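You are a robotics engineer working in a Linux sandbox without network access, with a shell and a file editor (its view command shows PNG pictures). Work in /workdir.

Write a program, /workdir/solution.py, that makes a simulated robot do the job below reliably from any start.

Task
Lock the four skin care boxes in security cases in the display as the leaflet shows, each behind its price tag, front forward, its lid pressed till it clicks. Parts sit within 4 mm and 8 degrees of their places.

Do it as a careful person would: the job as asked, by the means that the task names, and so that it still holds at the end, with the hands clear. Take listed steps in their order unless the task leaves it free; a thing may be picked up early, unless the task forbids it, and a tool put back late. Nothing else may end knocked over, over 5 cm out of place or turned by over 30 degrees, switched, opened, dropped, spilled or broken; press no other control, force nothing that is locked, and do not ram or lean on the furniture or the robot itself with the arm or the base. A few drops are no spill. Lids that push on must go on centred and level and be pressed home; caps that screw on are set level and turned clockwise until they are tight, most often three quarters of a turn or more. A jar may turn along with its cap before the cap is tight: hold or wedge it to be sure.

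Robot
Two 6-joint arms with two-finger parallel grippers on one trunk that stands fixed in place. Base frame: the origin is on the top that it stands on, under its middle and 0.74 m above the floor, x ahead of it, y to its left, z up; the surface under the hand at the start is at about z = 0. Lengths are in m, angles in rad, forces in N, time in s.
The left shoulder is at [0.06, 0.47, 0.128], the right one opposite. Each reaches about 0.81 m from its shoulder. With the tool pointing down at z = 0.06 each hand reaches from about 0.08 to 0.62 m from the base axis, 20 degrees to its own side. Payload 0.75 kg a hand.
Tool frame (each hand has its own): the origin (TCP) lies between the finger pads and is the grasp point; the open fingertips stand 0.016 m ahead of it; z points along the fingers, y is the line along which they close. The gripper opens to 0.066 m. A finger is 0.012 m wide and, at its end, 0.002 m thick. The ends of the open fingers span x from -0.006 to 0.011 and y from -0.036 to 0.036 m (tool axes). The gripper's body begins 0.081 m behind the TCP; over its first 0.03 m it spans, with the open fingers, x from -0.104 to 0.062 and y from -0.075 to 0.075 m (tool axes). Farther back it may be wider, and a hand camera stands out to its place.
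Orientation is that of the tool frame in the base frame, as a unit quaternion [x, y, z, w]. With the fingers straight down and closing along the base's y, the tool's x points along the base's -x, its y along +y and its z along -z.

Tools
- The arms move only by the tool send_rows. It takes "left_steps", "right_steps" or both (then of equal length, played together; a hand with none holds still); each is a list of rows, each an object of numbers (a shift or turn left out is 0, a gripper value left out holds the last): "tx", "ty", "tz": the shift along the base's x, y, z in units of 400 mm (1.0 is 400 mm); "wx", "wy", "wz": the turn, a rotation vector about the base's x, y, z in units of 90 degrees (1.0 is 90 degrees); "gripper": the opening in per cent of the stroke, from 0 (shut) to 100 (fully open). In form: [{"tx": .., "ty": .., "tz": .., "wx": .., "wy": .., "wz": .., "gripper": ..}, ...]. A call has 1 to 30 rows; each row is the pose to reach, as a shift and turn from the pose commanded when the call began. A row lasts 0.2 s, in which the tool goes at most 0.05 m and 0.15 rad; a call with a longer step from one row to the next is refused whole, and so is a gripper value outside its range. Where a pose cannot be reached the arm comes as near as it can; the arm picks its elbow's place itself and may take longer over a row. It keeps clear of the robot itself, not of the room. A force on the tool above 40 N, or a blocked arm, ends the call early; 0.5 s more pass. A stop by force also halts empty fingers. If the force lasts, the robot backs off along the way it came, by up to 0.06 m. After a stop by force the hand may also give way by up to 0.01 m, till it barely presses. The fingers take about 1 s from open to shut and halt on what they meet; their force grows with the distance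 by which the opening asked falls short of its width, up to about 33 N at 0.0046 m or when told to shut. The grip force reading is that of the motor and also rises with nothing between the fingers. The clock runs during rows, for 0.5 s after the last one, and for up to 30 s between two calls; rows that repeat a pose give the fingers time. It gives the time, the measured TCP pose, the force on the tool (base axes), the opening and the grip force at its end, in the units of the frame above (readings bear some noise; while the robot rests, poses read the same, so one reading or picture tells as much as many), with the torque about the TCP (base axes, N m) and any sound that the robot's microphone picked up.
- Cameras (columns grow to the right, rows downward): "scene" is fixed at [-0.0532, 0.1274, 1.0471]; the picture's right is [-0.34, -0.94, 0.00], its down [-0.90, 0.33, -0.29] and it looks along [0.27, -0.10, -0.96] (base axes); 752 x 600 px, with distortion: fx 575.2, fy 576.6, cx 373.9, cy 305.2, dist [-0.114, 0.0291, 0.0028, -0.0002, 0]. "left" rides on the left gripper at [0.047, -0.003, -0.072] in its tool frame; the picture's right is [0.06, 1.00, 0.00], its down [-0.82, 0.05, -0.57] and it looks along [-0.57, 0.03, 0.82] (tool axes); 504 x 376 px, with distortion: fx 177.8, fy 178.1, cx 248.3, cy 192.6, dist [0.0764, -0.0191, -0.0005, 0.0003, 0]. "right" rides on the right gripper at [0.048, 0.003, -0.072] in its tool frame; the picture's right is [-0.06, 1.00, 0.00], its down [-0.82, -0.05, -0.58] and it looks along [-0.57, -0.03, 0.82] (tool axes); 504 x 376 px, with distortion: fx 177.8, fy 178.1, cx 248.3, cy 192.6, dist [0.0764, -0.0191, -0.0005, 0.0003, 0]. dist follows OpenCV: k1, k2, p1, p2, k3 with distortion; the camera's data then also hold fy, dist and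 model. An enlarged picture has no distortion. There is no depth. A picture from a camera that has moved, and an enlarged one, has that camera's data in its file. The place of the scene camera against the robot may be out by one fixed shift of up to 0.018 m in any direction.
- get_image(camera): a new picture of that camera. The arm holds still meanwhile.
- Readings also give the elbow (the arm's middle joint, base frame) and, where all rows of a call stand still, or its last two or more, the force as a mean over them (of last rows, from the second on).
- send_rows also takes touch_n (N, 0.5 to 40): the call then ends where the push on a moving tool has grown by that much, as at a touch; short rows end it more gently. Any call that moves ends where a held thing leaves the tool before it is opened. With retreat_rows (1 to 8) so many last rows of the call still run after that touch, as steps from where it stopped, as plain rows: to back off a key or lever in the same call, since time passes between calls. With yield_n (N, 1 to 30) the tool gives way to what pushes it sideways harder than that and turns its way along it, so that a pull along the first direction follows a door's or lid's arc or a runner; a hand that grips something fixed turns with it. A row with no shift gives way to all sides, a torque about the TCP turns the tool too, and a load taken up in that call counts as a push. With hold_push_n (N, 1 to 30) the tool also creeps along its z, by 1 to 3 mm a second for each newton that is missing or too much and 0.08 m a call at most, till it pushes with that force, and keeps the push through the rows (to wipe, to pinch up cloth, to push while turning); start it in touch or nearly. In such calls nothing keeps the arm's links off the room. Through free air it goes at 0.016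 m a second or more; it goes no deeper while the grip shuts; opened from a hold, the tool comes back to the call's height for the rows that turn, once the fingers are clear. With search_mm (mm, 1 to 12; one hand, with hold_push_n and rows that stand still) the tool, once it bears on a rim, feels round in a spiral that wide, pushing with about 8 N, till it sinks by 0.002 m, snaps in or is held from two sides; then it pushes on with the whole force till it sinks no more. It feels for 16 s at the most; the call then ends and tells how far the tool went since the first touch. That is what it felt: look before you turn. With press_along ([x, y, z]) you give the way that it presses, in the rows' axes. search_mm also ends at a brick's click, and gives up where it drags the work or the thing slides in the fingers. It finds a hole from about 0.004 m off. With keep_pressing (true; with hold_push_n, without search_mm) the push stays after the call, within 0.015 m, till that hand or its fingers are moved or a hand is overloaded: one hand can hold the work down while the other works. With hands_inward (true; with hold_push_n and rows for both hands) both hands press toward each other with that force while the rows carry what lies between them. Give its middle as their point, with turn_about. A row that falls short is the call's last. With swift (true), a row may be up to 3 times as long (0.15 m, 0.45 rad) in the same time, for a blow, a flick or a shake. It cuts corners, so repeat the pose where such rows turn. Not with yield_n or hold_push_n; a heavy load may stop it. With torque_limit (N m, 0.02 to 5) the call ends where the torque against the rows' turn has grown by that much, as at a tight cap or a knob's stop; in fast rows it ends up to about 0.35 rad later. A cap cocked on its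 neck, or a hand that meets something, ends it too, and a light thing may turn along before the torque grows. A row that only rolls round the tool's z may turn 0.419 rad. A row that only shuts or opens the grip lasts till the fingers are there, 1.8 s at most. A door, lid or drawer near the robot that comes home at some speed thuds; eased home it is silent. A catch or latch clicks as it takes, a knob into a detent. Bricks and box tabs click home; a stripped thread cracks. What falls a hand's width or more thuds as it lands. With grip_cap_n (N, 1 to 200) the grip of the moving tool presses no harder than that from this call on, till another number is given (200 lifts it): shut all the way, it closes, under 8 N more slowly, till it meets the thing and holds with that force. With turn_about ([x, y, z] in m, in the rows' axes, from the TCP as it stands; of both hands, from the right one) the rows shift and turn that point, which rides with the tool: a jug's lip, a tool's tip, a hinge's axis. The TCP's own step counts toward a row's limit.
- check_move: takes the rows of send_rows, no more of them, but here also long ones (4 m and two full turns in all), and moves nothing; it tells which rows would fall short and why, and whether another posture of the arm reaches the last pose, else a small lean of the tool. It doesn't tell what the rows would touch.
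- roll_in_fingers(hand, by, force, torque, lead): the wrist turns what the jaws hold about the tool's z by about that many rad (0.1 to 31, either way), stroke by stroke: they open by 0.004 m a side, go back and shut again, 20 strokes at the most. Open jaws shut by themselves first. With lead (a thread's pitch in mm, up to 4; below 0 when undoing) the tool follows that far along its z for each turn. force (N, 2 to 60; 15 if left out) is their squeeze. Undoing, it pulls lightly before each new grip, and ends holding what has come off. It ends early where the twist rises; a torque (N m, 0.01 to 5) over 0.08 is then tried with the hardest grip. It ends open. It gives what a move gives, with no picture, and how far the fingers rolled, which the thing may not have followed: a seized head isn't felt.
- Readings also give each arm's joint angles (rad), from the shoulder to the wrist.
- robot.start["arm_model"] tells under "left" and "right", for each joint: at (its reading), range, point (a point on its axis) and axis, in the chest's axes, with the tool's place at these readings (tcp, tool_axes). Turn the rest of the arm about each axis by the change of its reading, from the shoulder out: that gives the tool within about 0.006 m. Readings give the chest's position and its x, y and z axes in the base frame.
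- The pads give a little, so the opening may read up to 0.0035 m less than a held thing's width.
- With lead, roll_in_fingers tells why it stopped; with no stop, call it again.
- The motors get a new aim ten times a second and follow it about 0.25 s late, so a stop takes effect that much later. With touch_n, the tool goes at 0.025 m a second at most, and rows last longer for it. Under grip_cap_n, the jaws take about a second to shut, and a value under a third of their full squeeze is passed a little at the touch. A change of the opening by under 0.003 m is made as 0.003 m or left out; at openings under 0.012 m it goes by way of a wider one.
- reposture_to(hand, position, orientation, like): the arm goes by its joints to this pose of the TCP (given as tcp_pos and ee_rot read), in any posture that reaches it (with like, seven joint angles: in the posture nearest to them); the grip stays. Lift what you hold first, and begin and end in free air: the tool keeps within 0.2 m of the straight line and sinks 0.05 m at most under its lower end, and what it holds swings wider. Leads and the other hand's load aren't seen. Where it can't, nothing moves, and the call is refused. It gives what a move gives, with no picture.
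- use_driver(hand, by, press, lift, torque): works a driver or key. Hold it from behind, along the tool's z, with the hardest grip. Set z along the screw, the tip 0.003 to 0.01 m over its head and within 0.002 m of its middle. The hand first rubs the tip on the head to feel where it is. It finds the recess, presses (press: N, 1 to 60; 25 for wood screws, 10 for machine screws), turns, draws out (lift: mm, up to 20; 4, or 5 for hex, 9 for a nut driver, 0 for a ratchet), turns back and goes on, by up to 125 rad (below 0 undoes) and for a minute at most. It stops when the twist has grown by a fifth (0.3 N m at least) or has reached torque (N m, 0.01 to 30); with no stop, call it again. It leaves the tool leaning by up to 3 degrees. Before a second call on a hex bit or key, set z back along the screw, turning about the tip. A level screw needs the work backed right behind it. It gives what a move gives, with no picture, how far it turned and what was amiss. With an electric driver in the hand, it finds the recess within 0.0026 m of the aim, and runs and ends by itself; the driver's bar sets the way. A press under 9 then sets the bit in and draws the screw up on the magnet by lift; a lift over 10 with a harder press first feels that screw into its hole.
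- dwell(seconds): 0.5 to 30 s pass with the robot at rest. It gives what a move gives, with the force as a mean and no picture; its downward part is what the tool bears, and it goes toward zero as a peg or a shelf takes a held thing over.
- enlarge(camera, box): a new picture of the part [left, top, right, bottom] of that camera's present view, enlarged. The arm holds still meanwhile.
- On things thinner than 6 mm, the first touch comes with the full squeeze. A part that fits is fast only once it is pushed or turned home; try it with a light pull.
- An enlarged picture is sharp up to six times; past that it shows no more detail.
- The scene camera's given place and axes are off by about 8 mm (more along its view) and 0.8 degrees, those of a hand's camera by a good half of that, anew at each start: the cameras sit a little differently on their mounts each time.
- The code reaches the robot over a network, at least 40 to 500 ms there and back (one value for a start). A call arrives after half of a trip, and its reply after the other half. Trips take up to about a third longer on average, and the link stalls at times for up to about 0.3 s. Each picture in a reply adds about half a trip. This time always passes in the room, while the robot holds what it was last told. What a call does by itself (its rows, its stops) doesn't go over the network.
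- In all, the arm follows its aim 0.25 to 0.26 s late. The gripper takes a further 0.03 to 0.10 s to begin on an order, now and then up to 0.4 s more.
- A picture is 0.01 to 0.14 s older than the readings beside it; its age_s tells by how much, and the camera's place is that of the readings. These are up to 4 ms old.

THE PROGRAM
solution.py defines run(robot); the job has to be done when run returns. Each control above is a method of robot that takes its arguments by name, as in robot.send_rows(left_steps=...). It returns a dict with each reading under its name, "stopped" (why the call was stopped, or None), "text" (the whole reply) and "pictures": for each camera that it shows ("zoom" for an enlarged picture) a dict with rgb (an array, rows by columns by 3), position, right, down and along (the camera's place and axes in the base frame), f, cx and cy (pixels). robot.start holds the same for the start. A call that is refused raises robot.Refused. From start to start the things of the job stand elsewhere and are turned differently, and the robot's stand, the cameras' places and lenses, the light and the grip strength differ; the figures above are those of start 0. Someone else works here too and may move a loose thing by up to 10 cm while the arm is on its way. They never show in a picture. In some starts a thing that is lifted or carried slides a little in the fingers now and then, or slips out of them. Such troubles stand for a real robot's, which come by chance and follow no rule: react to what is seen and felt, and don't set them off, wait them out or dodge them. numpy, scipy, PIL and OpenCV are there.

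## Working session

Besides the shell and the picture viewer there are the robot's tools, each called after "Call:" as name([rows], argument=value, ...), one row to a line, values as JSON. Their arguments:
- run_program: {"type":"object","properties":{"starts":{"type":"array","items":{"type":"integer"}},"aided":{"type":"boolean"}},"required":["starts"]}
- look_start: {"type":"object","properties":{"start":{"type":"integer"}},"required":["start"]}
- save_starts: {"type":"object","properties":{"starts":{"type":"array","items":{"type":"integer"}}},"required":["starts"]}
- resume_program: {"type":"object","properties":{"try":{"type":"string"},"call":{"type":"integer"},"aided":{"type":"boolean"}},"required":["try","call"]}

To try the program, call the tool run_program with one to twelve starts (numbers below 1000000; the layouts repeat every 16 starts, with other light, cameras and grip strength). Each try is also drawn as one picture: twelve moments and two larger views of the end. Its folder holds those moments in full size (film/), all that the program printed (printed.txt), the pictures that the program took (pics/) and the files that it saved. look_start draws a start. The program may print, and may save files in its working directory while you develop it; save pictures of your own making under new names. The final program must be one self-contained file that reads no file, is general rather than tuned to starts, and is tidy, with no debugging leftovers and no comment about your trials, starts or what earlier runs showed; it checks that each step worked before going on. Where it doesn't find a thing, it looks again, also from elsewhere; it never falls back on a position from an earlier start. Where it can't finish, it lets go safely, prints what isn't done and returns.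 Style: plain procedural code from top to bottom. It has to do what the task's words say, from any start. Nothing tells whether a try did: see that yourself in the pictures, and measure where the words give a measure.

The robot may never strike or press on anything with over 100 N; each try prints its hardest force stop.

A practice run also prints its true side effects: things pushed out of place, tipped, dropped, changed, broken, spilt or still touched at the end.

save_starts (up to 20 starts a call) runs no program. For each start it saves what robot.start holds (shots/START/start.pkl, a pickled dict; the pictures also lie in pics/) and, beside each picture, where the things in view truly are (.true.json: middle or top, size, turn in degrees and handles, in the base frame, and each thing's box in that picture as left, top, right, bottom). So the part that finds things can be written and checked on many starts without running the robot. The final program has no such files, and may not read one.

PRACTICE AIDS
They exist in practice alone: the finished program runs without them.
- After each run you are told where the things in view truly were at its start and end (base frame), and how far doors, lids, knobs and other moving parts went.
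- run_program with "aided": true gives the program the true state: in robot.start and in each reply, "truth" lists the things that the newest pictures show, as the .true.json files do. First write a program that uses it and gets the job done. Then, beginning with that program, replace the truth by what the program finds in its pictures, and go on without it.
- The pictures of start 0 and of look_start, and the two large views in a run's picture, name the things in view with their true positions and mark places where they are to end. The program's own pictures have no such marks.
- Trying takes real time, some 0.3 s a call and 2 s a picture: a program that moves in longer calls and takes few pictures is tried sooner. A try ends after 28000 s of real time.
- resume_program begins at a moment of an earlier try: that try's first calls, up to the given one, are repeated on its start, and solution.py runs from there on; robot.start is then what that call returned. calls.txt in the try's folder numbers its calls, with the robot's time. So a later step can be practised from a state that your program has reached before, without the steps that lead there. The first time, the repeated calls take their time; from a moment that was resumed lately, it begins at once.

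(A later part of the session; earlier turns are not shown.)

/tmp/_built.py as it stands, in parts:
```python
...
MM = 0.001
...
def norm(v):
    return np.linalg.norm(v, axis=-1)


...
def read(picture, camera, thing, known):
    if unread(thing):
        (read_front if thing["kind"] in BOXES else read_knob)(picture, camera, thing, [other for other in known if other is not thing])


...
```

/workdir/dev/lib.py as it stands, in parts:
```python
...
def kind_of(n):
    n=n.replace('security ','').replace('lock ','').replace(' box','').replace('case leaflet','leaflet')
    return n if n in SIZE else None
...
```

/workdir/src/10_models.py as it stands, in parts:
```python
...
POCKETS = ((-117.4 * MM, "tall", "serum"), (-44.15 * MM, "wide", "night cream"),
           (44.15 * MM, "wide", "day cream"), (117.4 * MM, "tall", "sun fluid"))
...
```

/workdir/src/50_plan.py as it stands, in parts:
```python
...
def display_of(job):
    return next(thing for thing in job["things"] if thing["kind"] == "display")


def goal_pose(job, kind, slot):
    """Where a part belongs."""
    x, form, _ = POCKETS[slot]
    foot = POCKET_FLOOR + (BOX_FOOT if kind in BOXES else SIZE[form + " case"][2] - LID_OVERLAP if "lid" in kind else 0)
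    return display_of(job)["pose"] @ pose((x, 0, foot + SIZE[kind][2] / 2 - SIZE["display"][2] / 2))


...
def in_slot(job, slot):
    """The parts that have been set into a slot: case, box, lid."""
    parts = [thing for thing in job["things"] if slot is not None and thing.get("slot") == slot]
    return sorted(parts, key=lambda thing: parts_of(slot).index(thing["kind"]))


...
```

```bash
cd /workdir; for s in 138 142 145; do echo == $s; grep -B9 -A7 "TROUBLE" runs/047_start$s/log.txt | cut -c1-215; done; grep -A7 "PICK.*wide lid \[ *0.0[57]. -0.32" runs/047_start1{26,45,29}/log.txt -h | cut -c1-170
```

```text
== 138
  L097 #566 t=423 l ok 0.1s arm[  0.1  -0.4   0.5 |-0.05 -0.26  0.03] d:0.40/45 tl:0.97/70
  gripped 47.1 force 33
  L098 #569 t=426 l ok 0.1s arm[ -0.3  -0.0  -0.1 | 0.16  0.28  0.01] inhand[  0.1  -0.1  -0.1 |-0.10  0.48  0.15] d:0.74/108 s:0.94/11 *tl:0.91/61
  L099 #571 t=432 l ok 0.1s arm[ -0.1   0.1  -0.0 |-0.13 -0.03  0.21] inhand[  0.1  -0.0   4.8 | 0.13  0.02 -0.31] goal[ -0.8   0.5  33.0 | 0.04  0.28  0.26] d:0.85/96 s:0.24/4 sf:0.92/20 wl:0.82/34 tl:1.00/11 tc:1.
  L100 #573 t=433 l ok 0.2s arm[ -0.5   0.1  -0.1 |-0.09  0.00  0.04] inhand[ -0.0  -0.0   0.0 | 0.06 -0.12 -0.06] goal[ -0.8  -0.1  28.2 |-0.09  0.11  0.17] d:0.86/100 s:0.29/5 sf:0.92/19 wl:0.27/16 wl:0.83/33 tl:0
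  L101 #575 t=435 l ok 0.1s arm[  0.2  -0.0  -0.1 | 0.02 -0.03  0.04] inhand[ -0.0  -0.0   0.0 |-0.01 -0.04 -0.01] goal[ -0.6  -0.7  18.0 |-0.12  0.08 -0.15] d:0.86/103 s:0.46/4 sf:0.92/20 wl:0.43/23 wl:0.84/34 tl:0
  L102 #577 t=436 l ok 0.1s arm[  0.1  -0.1   0.1 | 0.04 -0.04  0.07] inhand[ -0.0  -0.0   0.0 | 0.08  0.00  0.01] goal[ -0.1  -0.6  15.8 |-0.33  0.04  0.06] d:0.87/103 s:0.40/4 sf:0.92/20 wl:0.47/26 wl:0.84/34 tl:0
  L103 #579 t=438 l ok 0.2s arm[ -0.2   0.3  -0.2 |-0.04 -0.04 -0.12] inhand[  0.4  -0.1  -0.5 | 0.71  2.92 -0.08] goal[  0.4  -2.8  15.3 | 0.83  0.17  0.22] d:0.84/108 s:0.24/6 sf:0.92/19 wl:0.41/21 wl:0.84/33 tl:0
  L104 #581 t=439 l ok 0.6s arm[ -0.0   0.3   0.0 | 0.02 -0.01  0.03] inhand[  0.3  -0.0  -0.5 | 0.48  2.05  0.16] goal[  1.4  -4.1  15.5 | 1.44 -0.18  0.09] d:0.86/114 s:0.31/7 sf:0.92/19 wl:0.33/18 wl:0.84/33 tl:0
  TROUBLE the tall lid does not go in
  L105 #584 t=442 l ok 0.1s arm[  0.3   0.1   0.1 |-0.01  0.08 -0.01] inhand[ -0.1  -0.0   0.1 | 0.04 -0.34 -0.23] goal[  2.5  -4.1  42.9 | 0.95 -0.24  0.28] d:0.85/101 s:0.35/9 sf:0.93/18 wl:0.80/30 tl:0.93/13 tc:1
  L106 #622 t=452 l ok 0.1s arm[  0.1  -0.2   0.5 | 0.16  0.27 -0.08] inhand[ -0.1   0.1   0.6 |-1.20 -2.35  0.20] goal[ -0.4  -0.2  11.1 | 1.52 -2.03 -0.16] d:0.56/60 *tl:0.93/59
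  L107 #626 t=457 l ok 0.0s arm[ -0.2  -0.4  -0.2 | 0.05 -0.28 -0.07] d:0.76/109 s:0.93/11 tl:0.97/68
  PUT slot None [  0.7   0.2  -0.0 | 0.00  0.00  0.57]
SURVEY #632 0.1s d(216,10,13) s(215,128,60) nc(216,53,43) dc(215,-33,43) sf(217,-106,61) tl(221,260,17) wl(217,54,67) wl(217,-34,67) tl(254,-307,18) wc(217,54,33) wc(216,-34,33) tc(217,128,50) tc(216,-107,51) []
PICK #698 t=465 tall lid [ 0.254 -0.307  0.018] right tilt -0 cost 0.0 slot 3 
  L108 #700 t=476 r ok 0.0s arm[  0.2  -0.6   0.5 | 0.03 -0.12  0.37] d:0.79/28 tl:0.94/68
== 142
  L088 #421 t=377 r ok 0.0s arm[  0.0  -0.0   0.2 |-0.02 -0.05  0.01] tl:1.00/71
  gripped 47.3 force 33
  L089 #424 t=380 r FAIL 0.0s arm[ -0.3   0.1   0.0 | 0.08  0.16 -0.03] inhand[ -0.1   0.0   0.2 |-0.18  0.36  0.31] *tl:1.00/60
  L090 #426 t=386 r ok 0.1s arm[ -1.6  -0.8  -0.6 |-0.12  0.10 -0.18] inhand[  0.1   0.1  -0.1 |-0.21  0.23  0.22] goal[ -3.2  -0.9  37.3 |-0.69  0.61 -0.16] d:0.85/95 s:0.86/20 sf:0.49/4 tl:1.00/11 wl:0.63/33 tc:1.
  L091 #428 t=388 r ok 0.3s arm[ -0.1  -0.1  -0.2 |-0.03 -0.02 -0.07] inhand[ -0.0  -0.0   0.0 |-0.01 -0.04 -0.11] goal[ -0.3   0.3  27.3 | 0.05 -0.13  0.27] d:0.85/102 s:0.84/20 sf:0.48/5 tl:0.93/11 wl:0.13/12 wl:0
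  L092 #430 t=390 r ok 0.3s arm[  0.4   0.1  -0.1 | 0.10 -0.12  0.00] inhand[ -0.1  -0.0   0.1 | 0.02 -0.23 -0.04] goal[  0.9   0.3  18.5 | 0.06 -0.10  0.22] d:0.83/102 s:0.84/20 sf:0.77/4 tl:0.93/12 wl:0.42/21 wl:0
  L093 #432 t=392 r ok 0.2s arm[ -0.3   0.1  -0.0 |-0.02  0.05 -0.04] inhand[ -0.0  -0.0   0.0 |-0.00 -0.05 -0.00] goal[  0.1   0.5  15.2 | 0.01 -0.13 -0.14] d:0.86/102 s:0.87/20 sf:0.86/3 tl:0.97/11 wl:0.60/24 wl:0
  L094 #434 t=393 r ok 0.2s arm[  0.5  -0.2   0.2 | 0.08 -0.02  0.00] inhand[  0.2  -0.1  -1.2 |-2.43  2.33 -0.18] goal[  0.1   2.9  14.0 |-1.05  2.02  0.06] d:0.83/107 s:0.87/20 sf:0.55/5 tl:0.89/11 wl:0.52/20 wl:0
  L095 #436 t=395 r ok 0.3s arm[  0.2  -0.3  -0.3 |-0.00  0.04 -0.04] inhand[  0.2  -0.1  -0.6 |-0.75  1.99 -0.18] goal[  0.6   3.1  13.7 |-1.35  2.40  0.29] d:0.80/107 s:0.87/20 sf:0.54/7 tl:0.93/10 wl:0.42/17 wl:0
  TROUBLE the tall lid does not go in
  L096 #439 t=398 r ok 0.1s arm[ -0.4  -0.1   0.2 |-0.03  0.09  0.07] inhand[ -0.2   0.0   0.1 |-0.04 -0.21  0.31] goal[  1.0   3.7  49.2 |-0.90  2.49 -0.23] d:0.82/101 s:0.86/18 sf:0.67/10 tl:0.97/11 wl:0.63/28 tc:
  L097 #441 t=406 r ok 0.6s arm[  1.1   1.2   0.6 |-0.28 -0.34  0.27] inhand[ -0.0  -0.0  -0.0 | 0.09  0.07  0.22] goal[ -0.8  -0.7  10.0 |-0.43 -0.35 -0.04] d:0.51/40 wl:0.91/22 wl:0.50/48 *tl:0.62/63
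  L098 #445 t=412 r ok 0.1s arm[ -0.2   0.1  -0.7 | 0.14  0.49 -0.11] d:0.57/62 tl:0.88/69 tl:1.00/14 wl:0.96/58 wl:0.77/55
  PUT slot None [ -0.7  -0.5   0.0 | 0.00 -0.01 -0.30]
SURVEY #453 0.2s d(165,-40,13) s(166,77,61) nc(166,4,43) dc(165,-83,43) sf(165,-156,61) tl(259,-40,17) tl(197,184,17) wl(165,-83,67) wl(166,4,67) wc(165,-83,33) wc(166,3,33) tc(166,-156,51) tc(166,77,51) []
PICK #459 t=426 tall lid [0.197 0.184 0.017] left tilt -1 cost 0.0 slot 0 
  L099 #461 t=434 l ok 0.0s arm[ -0.2  -0.2   0.3 | 0.40 -0.14 -0.31] d:0.14/7 tl:1.00/68
--
  L112 #495 t=485 r ok 0.2s arm[  0.0   0.0   0.0 | 0.04  0.07  0.03] d:0.44/61 tl:0.73/69 wl:0.91/21 wl:0.74/20
  gripped 47.3 force 33
  L113 #498 t=488 r ok 0.1s arm[  1.0  -0.4   0.3 | 0.07 -0.04 -0.04] inhand[  0.7   0.0  -0.6 | 0.06  0.69  0.24] d:1.00/18 wl:0.95/53 wl:0.72/53 *tl:0.83/60
  L114 #500 t=494 r ok 0.2s arm[ -1.6  -0.4  -0.3 |-0.14 -0.23 -0.08] inhand[ -0.1   0.0   0.2 |-0.02  0.18  0.04] goal[ -2.6   0.2  40.2 |-0.21 -0.15 -0.35] d:0.83/98 s:1.00/3 sf:0.49/5 tl:0.86/35 wl:0.00/9 wl:0.73
  L115 #502 t=496 r ok 0.2s arm[ -0.4   0.1  -0.1 | 0.01 -0.11 -0.11] inhand[  0.1   0.0  -0.1 |-0.02  0.05  0.01] goal[ -0.3   0.4  29.8 |-0.08 -0.22 -0.39] d:0.85/102 s:1.00/3 sf:0.47/5 tl:0.83/36 wl:0.09/11 wl:0.
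  L116 #504 t=497 r ok 0.1s arm[ -0.1  -0.1  -0.2 |-0.03  0.01 -0.02] inhand[ -0.1   0.0   0.1 |-0.01 -0.21 -0.03] goal[  1.0   0.0  19.2 | 0.11 -0.20 -0.40] d:0.84/105 sf:0.76/3 tl:0.84/37 wl:0.34/19 wl:0.76/34 *tl
  L117 #506 t=499 r ok 0.2s arm[  0.1   0.1   0.1 | 0.01  0.00  0.03] inhand[  0.1   0.0  -0.1 |-0.03  0.09  0.04] goal[  0.2  -0.3  13.0 | 0.18 -0.00 -0.00] d:0.83/101 tl:0.74/37 wl:0.62/25 wl:0.78/34 *tl:0.93/60
  L118 #508 t=501 r ok 0.1s arm[  0.3   0.3  -0.0 | 0.01 -0.02  0.00] inhand[  0.0   0.0  -0.1 |-0.28  1.26  0.04] goal[  0.1   0.6   7.3 |-0.83  0.34 -0.03] d:0.81/100 tl:0.84/38 wl:0.67/29 wl:0.88/34 *tl:0.93/61
  L119 #510 t=502 r ok 0.1s arm[  0.2  -0.1  -0.1 |-0.00 -0.00  0.02] inhand[  0.0  -0.0  -0.3 |-0.60  0.43  0.01] goal[  0.2   1.0   7.0 |-1.02  1.02  0.01] d:0.79/100 tl:0.84/38 wl:0.66/29 wl:0.89/33 *tl:0.94/61
  TROUBLE the lid did not click
  L120 #515 t=508 r ok 0.1s arm[ -0.0  -0.2   0.1 | 0.02  0.14  0.02] inhand[ -0.0  -0.1  -1.1 |-2.38 -0.35  0.01] goal[  0.1  -0.6  49.1 |-0.35  3.39  0.12] d:0.83/95 sf:0.53/7 tl:0.89/33 wl:0.71/29 tc:1.00/10 *tl:
  L121 #532 t=514 r ok 0.2s arm[  0.7  -0.1   0.0 |-0.16 -0.15  0.25] inhand[  0.0  -0.0  -0.0 | 0.17  0.05 -0.12] goal[  0.1  -0.7  12.3 |-0.38 -0.12  0.15] d:0.65/77 s:1.00/7 wl:0.98/5 *tl:0.90/62
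  L122 #536 t=520 r ok 0.1s arm[  0.2  -0.4  -0.1 | 0.06  0.19  0.00] d:0.75/128 s:0.98/10 sf:1.00/8 tl:0.90/69 tl:0.90/9 wl:0.75/14
  PUT slot None [ -4.0  -1.8  -0.0 |-0.01 -0.00 -0.02]
SURVEY #543 0.4s d(165,-40,13) s(166,77,61) nc(166,4,43) dc(165,-83,43) sf(165,-156,61) tl(36,-162,17) tl(166,78,103) wl(165,-83,67) wl(166,4,67) wc(165,-83,33) wc(166,3,33) tc(166,-156,51) tc(166,77,51) []
PICK #543 t=534 tall lid [ 0.036 -0.162  0.017] right tilt 0 cost 0.0 slot 3 
  L123 #546 t=546 r ok 0.1s arm[ -0.1   0.2   0.2 | 0.05 -0.09  0.04] d:0.74/120 s:0.99/12 tl:0.86/68 tl:0.87/9 wl:0.71/20
== 145
  L041 #133 t=190 l ok 0.1s arm[  0.2  -0.1   0.1 |-0.08 -0.02  0.05] inhand[  0.0   0.0  -0.0 |-0.09  0.02 -0.02] goal[  0.0   0.6  40.2 | 0.18 -0.00 -0.27] d:0.98/76 s:0.54/18 nc:0.70/27 tl:1.00/15 wc:1.00/13 tc:0
  L042 #137 t=194 l ok 0.1s arm[ -0.5  -0.2   0.8 | 0.15 -0.04  0.02] d:0.97/175 s:0.73/24 nc:0.86/26 dc:0.97/40 tl:0.96/15 wc:1.00/27 tc:0.93/29
  PUT slot 2 [ -0.6  -0.3  -0.1 | 0.00 -0.00  0.40]
PICK #142 t=194 night cream [ 0.301 -0.354  0.03 ] right tilt -9 cost 0.3 slot 1 read
  L043 #146 t=211 r ok 0.2s arm[  0.2  -2.7  -0.3 |-0.03 -0.11 -0.12] d:0.42/83 nc:1.00/53 dc:0.31/16 sf:1.00/20 wl:0.49/15 tl:0.82/17 wl:0.91/23
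  L044 #148 t=212 r ok 0.3s arm[ -0.1   0.2   0.1 | 0.00 -0.14  0.04] d:0.42/83 nc:1.00/53 dc:0.27/16 sf:1.00/20 wl:0.49/15 tl:0.84/17 wl:1.00/20
  L045 #150 t=214 r ok 0.3s arm[  0.3   0.2  -0.4 | 0.02  0.20 -0.04] d:0.44/87 nc:0.98/62 dc:0.53/19 sf:1.00/18 wl:0.66/8 tl:0.84/19 tc:0.72/15
  gripped 39.2 force 31
   #152 t=218 send_rows STOPPED stopped in row 4 (right hand): the held thing left the tool; the commanded pose is now the measured one 
  TROUBLE the right arm fell short: stopped in row 4 (right hand): the held thing left the tool; the commanded pose is now the measured one
  FITS1 night cream 1s m1.00 z31 t0 err[ 1 -1  0]/0 | m0.52 z20 t90 err[  1  -4 -11]/0 | m0.45 z31 t0 err[-7  7  0]/0
VISIT #164 [ 0.301 -0.352  0.031]
  L046 #166 t=237 r ok 0.1s arm[ -0.1  -0.2  -1.1 | 0.14  0.15  0.01] s:0.90/25 sf:0.98/19 tl:1.00/6 tl:1.00/51 wl:0.95/57
    cross m1.00 z31 t0 err[ 1 -1  0]/0 -> m1.00 z31 t0 err[ 1 -2  0]/0
    cross m0.52 z20 t90 err[  1  -4 -11]/0 -> m0.44 z20 t90 err[  4   1 -11]/0
    cross m0.45 z31 t0 err[-7  7  0]/0 -> m0.39 z31 t0 err[-7  6  0]/0
    cross m0.36 z28 t90 err[ 3 -4 -3]/0 -> m0.53 z28 t87a err[ 3  1 -3]/0
PICK #397 t=382 wide lid [ 0.052 -0.329  0.017] right tilt 10 cost 1.5 slot 2 
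  L091 #402 t=407 r ok 0.0s arm[  0.4  -1.7  -2.0 |-0.24 -0.19  0.05] d:0.75/20 wl:0.91/78
  L092 #404 t=409 r ok 0.0s arm[  0.3   0.1   0.8 |-0.04  0.05  0.04] wl:0.90/71
  L093 #406 t=411 r ok 0.0s arm[ -0.3  -0.0  -0.2 | 0.01  0.01  0.00] wl:0.89/70
  gripped 53.4 force 28
  L094 #410 t=417 r FAIL 0.1s arm[ -0.2   0.1   0.3 | 0.01 -0.05 -0.06] inhand[  0.2  -0.0   0.6 | 0.18  0.38  0.16] d:0.76/4 *wl:0.98/64
  L095 #412 t=422 r ok 0.1s arm[ -0.4   0.0   0.5 | 0.11 -0.03 -0.10] inhand[  0.0   0.1  -0.0 |-0.36 -0.02 -0.09] goal[ -2.8  -0.0  35.7 |-0.47  0.55 -0.02] d:0.80/66 s:
  L096 #414 t=424 r ok 0.1s arm[  0.2   0.0  -0.3 | 0.02 -0.08 -0.08] inhand[  0.0   0.0  -0.0 |-0.11 -0.07 -0.03] goal[  0.9  -1.2  24.7 |-0.39  0.10 -0.06] d:0.81/55 s:
--
PICK #429 t=507 wide lid [ 0.078 -0.328  0.017] right tilt 28 cost 3.7 DETOUR [ 0.08  -0.22   0.017] 
  L108 #433 t=527 r ok 0.0s arm[  1.0  -2.5  -1.5 |-0.03  0.13  0.09] wl:0.82/78
  L109 #435 t=530 r ok 0.0s arm[  0.1   0.0   0.0 | 0.00  0.12 -0.02] wl:0.84/78
  L110 #437 t=532 r ok 0.0s arm[ -0.1   0.5   0.5 |-0.12 -0.12 -0.00] wl:0.79/69
  gripped 53.4 force 30
  L111 #441 t=537 r FAIL 0.0s arm[ -0.2   0.1   0.2 | 0.08 -0.04 -0.00] inhand[ -0.1  -0.0   0.1 | 0.07 -0.02 -0.05] *wl:0.89/64
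  L112 #443 t=542 r FAIL 0.0s arm[ -0.1   0.0   0.1 | 0.05 -0.02 -0.00] inhand[ -0.1  -0.0   0.0 |-0.07 -0.02 -0.05] goal[  0.1  -1.9  14.6 |-0.21 -0.02  0.13] *wl:0.96/6
  L113 #447 t=547 r ok 0.0s arm[  0.6   0.7  -0.0 | 0.07 -0.04 -0.21] d:0.85/56 wl:1.00/78
--
PICK #395 t=402 wide lid [ 0.078 -0.328  0.017] right tilt 27 cost 3.7 DETOUR [ 0.08  -0.22   0.017] 
  L102 #399 t=419 r ok 0.0s arm[  1.3  -2.0  -1.5 |-0.02  0.08  0.21] wl:0.83/78
  L103 #401 t=420 r ok 0.0s arm[  0.0   0.3   0.2 |-0.11  0.04 -0.04] wl:0.78/72
  L104 #403 t=422 r ok 0.0s arm[ -0.1   0.1   0.1 |-0.03  0.01 -0.02] wl:0.82/70
  gripped 53.6 force 28
  L105 #407 t=427 r FAIL 0.0s arm[ -0.1   0.0   0.3 | 0.07 -0.05 -0.00] inhand[ -0.0   0.0   0.2 |-0.12  0.17  0.18] *wl:0.86/63
  L106 #409 t=432 r FAIL 0.0s arm[ -0.1   0.0   0.2 | 0.04 -0.03 -0.00] inhand[ -0.1   0.0   0.0 |-0.17  0.01 -0.15] goal[  0.6  -0.3  14.9 |-0.21  0.37 -0.22] *wl:0.98/6
  L107 #413 t=436 r ok 0.0s arm[  1.0   0.2  -0.0 | 0.14 -0.19 -0.09] d:0.88/38 wl:1.00/78
```

```bash
cd /workdir && cat > dev/tt2.py <<'EOF'
import sys,pickle,glob,numpy as np
r,a,b,y=sys.argv[1],int(sys.argv[2]),int(sys.argv[3]),float(sys.argv[4])
for k in range(a,b+1):
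    truth=pickle.load(open('/workdir/runs/%s/looks/%03d.pkl'%(r,k),'rb'))[4] or []
    print(k,*['%s%s y%s t%s'%(''.join(w[0] for w in t['name'].split()),np.round(np.array(t['centre'])*1000,1).tolist(),t.get('yaw'),t.get('tilt','')) for t in truth if abs(t['centre'][1]-y)<0.02 and t['centre'][2]>0.03 and 'leaflet' not in t['name']])
EOF
python dev/tt2.py 047_start138 99 105 0.127; python dev/tt2.py 047_start142 90 96 -0.157;  python dev/tt2.py 047_start142 114 120 -0.157; grep -h "does not go in\|did not click\|line up" -B3 runs/0[2-4]*/log.txt | grep -c TROUBLE; grep -h "does not go in\|did not click\|line up" runs/0[2-4]*/log.txt | sort | uniq -c; grep -h PRESS runs/0[2-4]*/log.txt | wc -l
```

```text
99 tsc[214.0, 127.0, 51.0] y-90.0 t0 sb[213.0, 129.0, 61.0] y-90.0 t0 tll[215.0, 128.0, 136.0] y-180.0 t0
100 tsc[214.0, 127.0, 51.0] y-90.0 t0 sb[213.0, 129.0, 61.0] y-90.0 t0 tll[215.0, 127.0, 131.0] y-180.0 t0
101 tsc[214.0, 127.0, 51.0] y-90.0 t0 sb[213.0, 129.0, 61.0] y-90.0 t0 tll[215.0, 126.0, 121.0] y180.0 t0
102 tsc[214.0, 127.0, 51.0] y-90.0 t0 sb[213.0, 129.0, 61.0] y-90.0 t0 tll[216.0, 126.0, 119.0] y180.0 t1
103 tsc[214.0, 127.0, 51.0] y-90.0 t0 sb[213.0, 127.0, 61.0] y-90.0 t1 tll[216.0, 124.0, 118.0] y-180.0 t1
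104 tsc[214.0, 127.0, 51.0] y-90.0 t0 sb[214.0, 126.0, 61.0] y-90.0 t1 tll[218.0, 122.0, 118.0] y-180.0 t1
105 tsc[215.0, 126.0, 51.0] y-90.0 t0 sb[215.0, 126.0, 61.0] y-90.0 t0 tll[218.0, 122.0, 146.0] y-180.0 t1
90 tsc[164.0, -156.0, 51.0] y90.0 t0 sfb[164.0, -156.0, 61.0] y-90.0 t0 tll[163.0, -157.0, 140.0] y0.0 t1
91 tsc[164.0, -156.0, 51.0] y90.0 t0 sfb[164.0, -156.0, 61.0] y-90.0 t0 tll[166.0, -155.0, 130.0] y1.0 t1
92 tsc[164.0, -156.0, 51.0] y90.0 t0 sfb[164.0, -156.0, 61.0] y-90.0 t0 tll[167.0, -156.0, 122.0] y1.0 t0
93 tsc[164.0, -156.0, 51.0] y90.0 t0 sfb[164.0, -156.0, 61.0] y-90.0 t1 tll[166.0, -155.0, 119.0] y0.0 t0
94 tsc[164.0, -156.0, 51.0] y90.0 t1 sfb[163.0, -155.0, 61.0] y-90.0 t1 tll[166.0, -153.0, 117.0] y1.0 t2
95 tsc[164.0, -156.0, 51.0] y90.0 t1 sfb[163.0, -154.0, 61.0] y-90.0 t1 tll[167.0, -152.0, 117.0] y0.0 t3
96 tsc[164.0, -156.0, 51.0] y90.0 t0 sfb[165.0, -155.0, 61.0] y-89.0 t0 tll[167.0, -152.0, 153.0] y0.0 t3
114 tsc[164.0, -156.0, 51.0] y90.0 t0 sfb[165.0, -155.0, 61.0] y-89.0 t0 tll[164.0, -156.0, 144.0] y0.0 t0
115 tsc[164.0, -156.0, 51.0] y90.0 t0 sfb[165.0, -155.0, 61.0] y-89.0 t0 tll[166.0, -155.0, 133.0] y0.0 t1
116 tsc[164.0, -156.0, 51.0] y90.0 t0 sfb[165.0, -155.0, 61.0] y-89.0 t0 tll[167.0, -156.0, 123.0] y0.0 t1
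117 tsc[164.0, -156.0, 51.0] y90.0 t0 sfb[165.0, -155.0, 61.0] y-89.0 t0 tll[167.0, -156.0, 117.0] y0.0 t1
118 tsc[164.0, -156.0, 51.0] y90.0 t0 sfb[165.0, -155.0, 61.0] y-90.0 t0 tll[166.0, -155.0, 111.0] y0.0 t1
119 tsc[164.0, -156.0, 51.0] y90.0 t1 sfb[165.0, -155.0, 61.0] y-90.0 t1 tll[166.0, -155.0, 110.0] y0.0 t1
120 tsc[164.0, -156.0, 51.0] y90.0 t0 sfb[164.0, -155.0, 61.0] y-89.0 t0 tll[166.0, -157.0, 153.0] y1.0 t3
8
      1   TROUBLE the lid did not click
      1   TROUBLE the sun fluid does not go in
      6   TROUBLE the tall lid does not go in
242
```

```bash
cd /workdir && cat > dev/q8.py <<'EOF'
exec(open('/workdir/dev/lib.py').read())
import os
rows=[]
for r in sorted(glob.glob('runs/0[3-9]*')):
    if not os.path.exists(r+'/looks'): continue
    fs=sorted(glob.glob(r+'/looks/*.pkl')); prev=None; done=set()
    log=open(r+'/log.txt').read().split('\n')
    want=[]
    for i,l in enumerate(log):
        if l.startswith('  L') and ('*tl' in l or '*wl' in l) and 'goal[' in l:
            z=float(l.split('goal[')[1].split('|')[0].split()[2]); xy=norm(np.array([float(v) for v in l.split('goal[')[1].split('|')[0].split()[:2]]))
            pick=[p for p in log[:i] if p.startswith('PICK')]
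            if pick and 'slot' in pick[-1] and 11<z<22 and xy<3: want.append((int(l[3:6]),len(pick),int(pick[-1].split('slot ')[1][0])))
    first={}
    for k,p,slot in want: first.setdefault(p,(k,slot))
    for k,slot in first.values():
        try:
            truth=pickle.load(open(r+'/looks/%03d.pkl'%k,'rb'))[4]; hand=pickle.load(open(r+'/looks/%03d.pkl'%k,'rb'))[1]
            job=pickle.loads(pickle.load(open(r+'/looks/%03d.pkl'%(k+1),'rb'))[0])
        except Exception: continue
        lid=job[hand]['load']
        if not truth or not lid: continue
        parts=in_slot(job,slot); 
        if len(parts)<2: continue
        def tr(t):
            u=[np.array(u['centre']) for u in truth if kind_of(u['name'])==t['kind'] and norm(np.array(u['centre'])-t['pose'][:3,3])<0.012]
            return u[0] if u else np.full(3,np.nan)
        D=display_of(job); nom=goal_pose(job,parts[0]['kind'],slot)[:3,3]
        tD=np.array([min((0.165,0.215,0.265),key=lambda v:abs(v-D['pose'][0,3])),min((-0.04,0.01,0.06),key=lambda v:abs(v-D['pose'][1,3])),0])
        tn=tD-[0,POCKETS[slot][0],0]
        T=lid['pose']@job[hand]['grip']
        rows.append((r,slot,hand,np.degrees(np.arctan2(T[1,0],T[0,0])),*[(v[:2]/MM) for v in (parts[0]['pose'][:3,3]-nom,tr(parts[0])-tn,parts[1]['pose'][:3,3]-nom,tr(parts[1])-tn,lid['pose'][:3,3]-nom,tr(lid)-tn)]))
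pickle.dump(rows,open('/tmp/lids.pkl','wb'))
EOF
python dev/q8.py; cat > dev/q9.py <<'EOF'
import pickle,numpy as np
np.set_printoptions(precision=2,suppress=True,linewidth=170)
rows=pickle.load(open('/tmp/lids.pkl','rb'))
def st(a): return '%s±%s'%(np.nanmean(a,0),np.nanstd(a,0))
for slot in range(4):
  for yaw in (0,90,180,-90):
    R=[r for r in rows if r[1]==slot and abs((r[3]-yaw+180)%360-180)<45]
    if len(R)<3: continue
    ec,tc,eb,tb,el,tl=[np.array([r[i] for r in R]) for i in range(4,10)]
    print(slot,yaw,len(R),'case est',st(ec),'true',st(tc),'err',st(ec-tc),'| lid err',st(el-tl),'| lid-case err',st((el-ec)-(tl-tc)),'| box true',st(tb-tc),'box err',st(eb-tb))
EOF
python dev/q9.py
```

```text
0 0 4 case est [ 0.27 -0.26]±[0.26 0.26] true [ 0.5 -1.4]±[0.5 0. ] err [-0.23  1.14]±[0.24 0.26] | lid err [0.1  0.71]±[0.38 0.43] | lid-case err [ 0.34 -0.43]±[0.5  0.43] | box true [ 0.5  -0.25]±[0.5  0.43] box err [-0.51  1.16]±[0.82 0.46]
0 90 37 case est [ 0.17 -0.34]±[0.37 0.36] true [ 0.14 -1.08]±[0.66 0.52] err [0.03 0.74]±[0.53 0.4 ] | lid err [-0.15  0.77]±[0.55 0.45] | lid-case err [-0.18  0.03]±[0.79 0.56] | box true [-0.19 -0.62]±[0.9  0.71] box err [0.04 0.87]±[0.66 0.87]
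0 -90 13 case est [ 0.05 -0.29]±[0.41 0.42] true [-0.15 -0.78]±[0.77 0.62] err [0.2 0.5]±[0.62 0.51] | lid err [ 0.  -0.6]±[0.52 0.55] | lid-case err [-0.2 -1.1]±[0.63 0.52] | box true [-0.38 -0.31]±[0.92 0.46] box err [0.37 0.16]±[0.71 1.09]
1 90 37 case est [ 0.05 -0.3 ]±[0.44 0.53] true [-0.14 -0.58]±[0.62 0.64] err [0.18 0.28]±[0.38 0.44] | lid err [0.   0.56]±[0.44 0.5 ] | lid-case err [-0.18  0.28]±[0.5  0.57] | box true [ 0.08 -0.32]±[0.78 0.93] box err [-0.12  0.39]±[0.53 0.94]
1 -90 17 case est [-0.01 -0.04]±[0.47 0.56] true [-0.24 -0.03]±[0.55 0.76] err [ 0.23 -0.01]±[0.34 0.44] | lid err [-0.07 -0.42]±[0.5  0.32] | lid-case err [-0.3  -0.42]±[0.43 0.49] | box true [ 0.06 -0.24]±[0.8  0.94] box err [0.01 0.17]±[0.73 0.88]
2 90 14 case est [0.21 0.12]±[0.52 0.44] true [0.   0.01]±[0.76 0.83] err [0.21 0.12]±[0.39 0.54] | lid err [0.22 0.09]±[0.58 0.54] | lid-case err [ 0.02 -0.03]±[0.74 0.61] | box true [-0.14  0.14]±[0.74 0.91] box err [0.06 0.18]±[0.59 0.87]
2 -90 38 case est [0.17 0.06]±[0.48 0.53] true [0.03 0.15]±[0.67 0.79] err [ 0.14 -0.09]±[0.45 0.47] | lid err [-0.09 -0.66]±[0.4  1.57] | lid-case err [-0.23 -0.57]±[0.57 1.64] | box true [0.05 0.05]±[0.89 0.79] box err [0.02 0.27]±[0.54 0.56]
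3 0 4 case est [0.19 0.27]±[0.29 0.39] true [-0.25  0.9 ]±[0.43 0.5 ] err [ 0.44 -0.63]±[0.3  0.13] | lid err [-0.13 -0.01]±[0.23 0.42] | lid-case err [-0.57  0.62]±[0.37 0.39] | box true [0.5  0.75]±[0.87 0.43] box err [ 0.39 -0.62]±[0.35 0.39]
3 90 26 case est [0.04 0.46]±[0.41 0.42] true [-0.23  0.67]±[0.58 0.76] err [ 0.27 -0.21]±[0.41 0.66] | lid err [0.03 0.28]±[0.6  0.69] | lid-case err [-0.24  0.49]±[0.66 0.54] | box true [-0.08  0.54]±[0.92 0.63] box err [ 0.35 -0.29]±[0.41 0.87]
3 180 4 case est [0.43 0.5 ]±[0.23 0.13] true [0.5  2.65]±[0.5  2.17] err [-0.07 -2.15]±[0.41 2.27] | lid err [-0.18 -0.25]±[0.53 0.1 ] | lid-case err [-0.11  1.91]±[0.6  2.27] | box true [0.67 1.  ]±[0.47 0.  ] box err [ 0.55 -0.48]±[0.15 0.27]
3 -90 20 case est [-0.04  0.55]±[0.5  0.26] true [-0.2  1.2]±[0.75 0.51] err [ 0.16 -0.65]±[0.69 0.37] | lid err [-0.33 -0.78]±[0.42 0.46] | lid-case err [-0.49 -0.13]±[0.86 0.48] | box true [0.2 0.3]±[0.68 0.84] box err [ 0.05 -0.7 ]±[0.72 0.88]
```

```bash
cd /workdir && cat > dev/q10.py <<'EOF'
exec(open('/workdir/dev/lib.py').read())
r,slot,last='runs/'+sys.argv[1],int(sys.argv[2]),int(sys.argv[3]); prev=None
for k in range(3,last+2):
    st,hand,P,focus,truth=pickle.load(open(r+'/looks/%03d.pkl'%k,'rb')); job=pickle.loads(st)
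    parts=in_slot(job,slot)
    if parts and prev:
        c=parts[0]; nom=goal_pose(job,c['kind'],slot)[:3,3]; v=np.round((c['pose'][:3,3]-nom)[:2]/MM,1)
        u=[u['centre'][:2] for u in prev[1] or [] if 'case' in u['name'] and norm(np.array(u['centre'])-nom)<0.01]
        if c['seen']>5: print(k-1,prev[0][0],v,'sd',np.sqrt(np.diag(c['cov'])[:2])/MM,'seen %.0f sup %.2f'%(c['seen'],c['support']),'true',u,'eye',np.round((job[prev[0]]['eye']['pose'][:3,3]-nom)*1000),len(parts), 'nom',nom[:2])
    prev=(hand,truth)
EOF
python dev/q10.py 047_start142 3 94; python dev/q10.py 047_start138 0 103
```

```text
23 r [0. 0.] sd [1.2 1.2] seen 22 sup 0.95 true [] eye [ -2. -42. 113.] 1 nom [ 0.165 -0.157]
24 r [-0.1  0.1] sd [0.514 0.509] seen 36 sup 1.00 true [[0.165, -0.157]] eye [ -2. -45. 152.] 1 nom [ 0.165 -0.157]
44 r [-0.1  0.1] sd [0.514 0.509] seen 12 sup 1.00 true [[0.165, -0.157]] eye [ -5.  28. 147.] 1 nom [ 0.165 -0.157]
45 r [-0.1  0.1] sd [0.514 0.509] seen 11 sup 1.00 true [[0.165, -0.157]] eye [ -5.  30. 135.] 1 nom [ 0.165 -0.157]
46 r [-0.1  0.1] sd [0.514 0.509] seen 11 sup 1.00 true [[0.165, -0.157]] eye [ -4.  30. 135.] 1 nom [ 0.165 -0.157]
47 r [-0.1  0.1] sd [0.514 0.509] seen 10 sup 1.00 true [[0.165, -0.157]] eye [ -4.  31. 129.] 1 nom [ 0.165 -0.157]
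64 l [-0.2  0.6] sd [0.585 0.584] seen 15 sup 1.00 true [[0.164, -0.156]] eye [ -4.  74. 133.] 2 nom [ 0.165 -0.157]
69 l [-0.5  1. ] sd [0.537 0.671] seen 14 sup 1.00 true [[0.164, -0.156]] eye [ -1. 195. 128.] 2 nom [ 0.165 -0.157]
70 l [-0.3  0.8] sd [0.53  0.678] seen 13 sup 0.97 true [[0.164, -0.156]] eye [  0. 198. 122.] 2 nom [ 0.165 -0.157]
71 l [-0.1  0.9] sd [0.516 0.671] seen 13 sup 1.00 true [[0.164, -0.156]] eye [ -1. 198. 122.] 2 nom [ 0.165 -0.157]
72 l [0.2 1.1] sd [0.514 0.696] seen 14 sup 1.00 true [[0.164, -0.156]] eye [ -2. 197. 107.] 2 nom [ 0.165 -0.157]
73 l [0.3 0.8] sd [0.517 0.701] seen 14 sup 1.00 true [[0.164, -0.156]] eye [ -0. 197. 103.] 2 nom [ 0.165 -0.157]
74 l [0.4 0.9] sd [0.509 0.698] seen 14 sup 1.00 true [[0.164, -0.156]] eye [ -1. 197. 102.] 2 nom [ 0.165 -0.157]
75 l [0.4 0.7] sd [0.52  0.722] seen 14 sup 1.00 true [[0.164, -0.156]] eye [ -1. 197.  95.] 2 nom [ 0.165 -0.157]
80 r [0.4 0.7] sd [0.52  0.722] seen 12 sup 1.00 true [[0.164, -0.156]] eye [ -5.  45. 138.] 2 nom [ 0.165 -0.157]
81 r [0.4 0.7] sd [0.52  0.722] seen 10 sup 1.00 true [[0.164, -0.156]] eye [ -3.  46. 128.] 2 nom [ 0.165 -0.157]
82 r [0.4 0.7] sd [0.52  0.722] seen 8 sup 0.88 true [[0.164, -0.156]] eye [ -3.  46. 119.] 2 nom [ 0.165 -0.157]
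90 r [0.4 0.7] sd [0.52  0.722] seen 9 sup 1.00 true [[0.164, -0.156]] eye [ -5. -42. 167.] 2 nom [ 0.165 -0.157]
91 r [0.4 0.7] sd [0.52  0.722] seen 9 sup 1.00 true [[0.164, -0.156]] eye [ -2. -42. 157.] 2 nom [ 0.165 -0.157]
94 r [0.4 0.7] sd [0.52  0.722] seen 9 sup 1.00 true [[0.164, -0.156]] eye [ -3. -41. 142.] 2 nom [ 0.165 -0.157]
24 l [0. 0.] sd [1.2 1.2] seen 23 sup 0.96 true [] eye [ -6.  42. 112.] 1 nom [0.216 0.128]
25 l [-0.1 -0.2] sd [0.518 0.512] seen 36 sup 1.00 true [[0.215, 0.127]] eye [ -5.  43. 151.] 1 nom [0.216 0.128]
46 l [-0.8 -0.2] sd [0.54  0.648] seen 19 sup 0.91 true [[0.215, 0.127]] eye [   6. -204.  141.] 1 nom [0.216 0.128]
47 l [-0.7 -0.1] sd [0.525 0.649] seen 20 sup 0.89 true [[0.215, 0.127]] eye [   5. -204.  136.] 1 nom [0.216 0.128]
48 l [-0.8 -0.1] sd [0.517 0.641] seen 20 sup 0.93 true [[0.215, 0.127]] eye [   5. -204.  136.] 1 nom [0.216 0.128]
49 l [-0.7 -0.2] sd [0.515 0.64 ] seen 20 sup 0.93 true [[0.215, 0.127]] eye [   4. -204.  135.] 1 nom [0.216 0.128]
50 l [-0.7 -0.2] sd [0.515 0.64 ] seen 20 sup 0.73 true [[0.215, 0.127]] eye [   4. -203.  124.] 1 nom [0.216 0.128]
55 r [-0.2 -0.8] sd [0.564 0.54 ] seen 15 sup 1.00 true [[0.215, 0.127]] eye [  5. -23. 151.] 1 nom [0.216 0.128]
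56 r [-0.2 -0.8] sd [0.554 0.527] seen 13 sup 1.00 true [[0.215, 0.127]] eye [  9. -26. 142.] 1 nom [0.216 0.128]
57 r [-0.4 -0.7] sd [0.543 0.513] seen 13 sup 1.00 true [[0.215, 0.127]] eye [  7. -25. 142.] 1 nom [0.216 0.128]
58 r [-0.3 -0.6] sd [0.54 0.51] seen 13 sup 1.00 true [[0.215, 0.127]] eye [  6. -25. 142.] 1 nom [0.216 0.128]
59 r [-0.2 -0.7] sd [0.547 0.523] seen 13 sup 1.00 true [[0.215, 0.127]] eye [  6. -24. 131.] 1 nom [0.216 0.128]
63 l [-0.2 -0.7] sd [0.547 0.523] seen 12 sup 0.54 true [[0.215, 0.127]] eye [190. 254. 128.] 1 nom [0.216 0.128]
72 r [ 0.  -0.5] sd [0.631 0.641] seen 20 sup 1.00 true [[0.215, 0.127]] eye [ -5. -78. 190.] 1 nom [0.216 0.128]
73 r [ 0.  -0.4] sd [0.622 0.633] seen 16 sup 1.00 true [[0.215, 0.127]] eye [ -5. -80. 183.] 1 nom [0.216 0.128]
74 r [-0.  -0.3] sd [0.613 0.619] seen 16 sup 1.00 true [[0.215, 0.127]] eye [ -6. -80. 184.] 1 nom [0.216 0.128]
75 r [-0.3 -0.3] sd [0.621 0.63 ] seen 15 sup 1.00 true [[0.214, 0.126]] eye [ -6. -80. 173.] 2 nom [0.216 0.128]
76 r [-0.3 -0.1] sd [0.566 0.579] seen 20 sup 1.00 true [[0.214, 0.127]] eye [ -6. -84. 141.] 2 nom [0.216 0.128]
80 r [-0.2 -0.2] sd [0.55  0.674] seen 13 sup 1.00 true [[0.214, 0.127]] eye [  -6. -207.  133.] 2 nom [0.216 0.128]
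81 r [-0.2 -0.3] sd [0.536 0.663] seen 13 sup 1.00 true [[0.214, 0.127]] eye [  -6. -207.  135.] 2 nom [0.216 0.128]
82 r [ 0.5 -0.1] sd [0.552 0.689] seen 13 sup 0.97 true [[0.214, 0.127]] eye [  -7. -207.  123.] 2 nom [0.216 0.128]
83 r [ 0.6 -0. ] sd [0.543 0.698] seen 12 sup 0.88 true [[0.214, 0.127]] eye [  -6. -207.  119.] 2 nom [0.216 0.128]
84 r [0.8 0.1] sd [0.56  0.714] seen 13 sup 0.87 true [[0.214, 0.127]] eye [  -6. -206.  109.] 2 nom [0.216 0.128]
90 l [0.8 0.1] sd [0.56  0.714] seen 9 sup 0.89 true [[0.214, 0.127]] eye [ -3. -20. 115.] 2 nom [0.216 0.128]
91 l [0.8 0.1] sd [0.56  0.714] seen 9 sup 1.00 true [[0.214, 0.127]] eye [ -3. -19. 107.] 2 nom [0.216 0.128]
92 l [0.8 0.1] sd [0.56  0.714] seen 9 sup 1.00 true [[0.214, 0.127]] eye [ -4. -19. 100.] 2 nom [0.216 0.128]
93 l [0.8 0.1] sd [0.56  0.714] seen 8 sup 0.88 true [[0.214, 0.127]] eye [ -4. -20.  99.] 2 nom [0.216 0.128]
94 l [0.8 0.1] sd [0.56  0.714] seen 7 sup 0.86 true [[0.214, 0.127]] eye [ -4. -20.  91.] 2 nom [0.216 0.128]
99 l [0.8 0.1] sd [0.56  0.714] seen 9 sup 1.00 true [[0.214, 0.127]] eye [ -5.  43. 168.] 2 nom [0.216 0.128]
103 l [0.8 0.1] sd [0.56  0.714] seen 9 sup 1.00 true [[0.214, 0.127]] eye [ -4.  43. 148.] 2 nom [0.216 0.128]
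```

```bash
cd /workdir && ls && ls src dev | head -100 && wc -l src/* && cat build.sh
```

```text
__pycache__
build.sh
dev
pics
runs
shots
solution.py
src
start0
view
dev:
__pycache__
c1.py
c2.py
cat.py
d0.py
d1.py
d2.py
d3.py
d4.py
d5.py
data.py
disp.py
e1.py
ed.py
f1.py
f2.py
f3.py
f4.py
fake.py
g1.py
g2.py
h1.py
h2.py
h3.py
harness.py
k1.py
k2.py
k3.py
k4.py
k5.py
k6.py
kin.py
l1.py
l2.py
lf.py
lf2.py
lg.sh
lib.py
m1.py
m2.py
mk126.py
mkres.py
mont.py
o1.py
o2.py
o3.py
o4.py
o5.py
o6.py
o7.py
p1.py
p2.py
p3.py
p4.py
p5.py
q1.py
q10.py
q2.py
q3.py
q4.py
q5.py
q6.py
q7.py
q8.py
q9.py
r1.py
r2.py
r3.py
r4.py
r5.py
rd1.py
rd2.py
rd3.py
rd4.py
rd5.py
rd6.py
rig.py
s1.py
s10.py
s11.py
s2.py
s3.py
s4.py
s5.py
s6.py
s7.py
s8.py
s9.py
t1.py
tc.py
tr.py
tt.py
tt2.py
x_body.py
x_drop.py
x_inj.py
x_long.py
x_probe.py
x_res.py
    86 src/00_head.py
   157 src/10_models.py
   243 src/20_vision.py
   233 src/25_search.py
   187 src/27_fallen.py
    52 src/30_arm.py
    95 src/35_motion.py
   236 src/40_eyes.py
   342 src/50_plan.py
   265 src/60_act.py
   150 src/70_find.py
   121 src/90_main.py
  2167 total
#!/bin/sh
cd /workdir
if [ "$1" = final ]; then cat src/*.py > solution.py; else cat src/*.py $2 dev/harness.py > solution.py; fi
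python -m py_compile solution.py && wc -l solution.py
```

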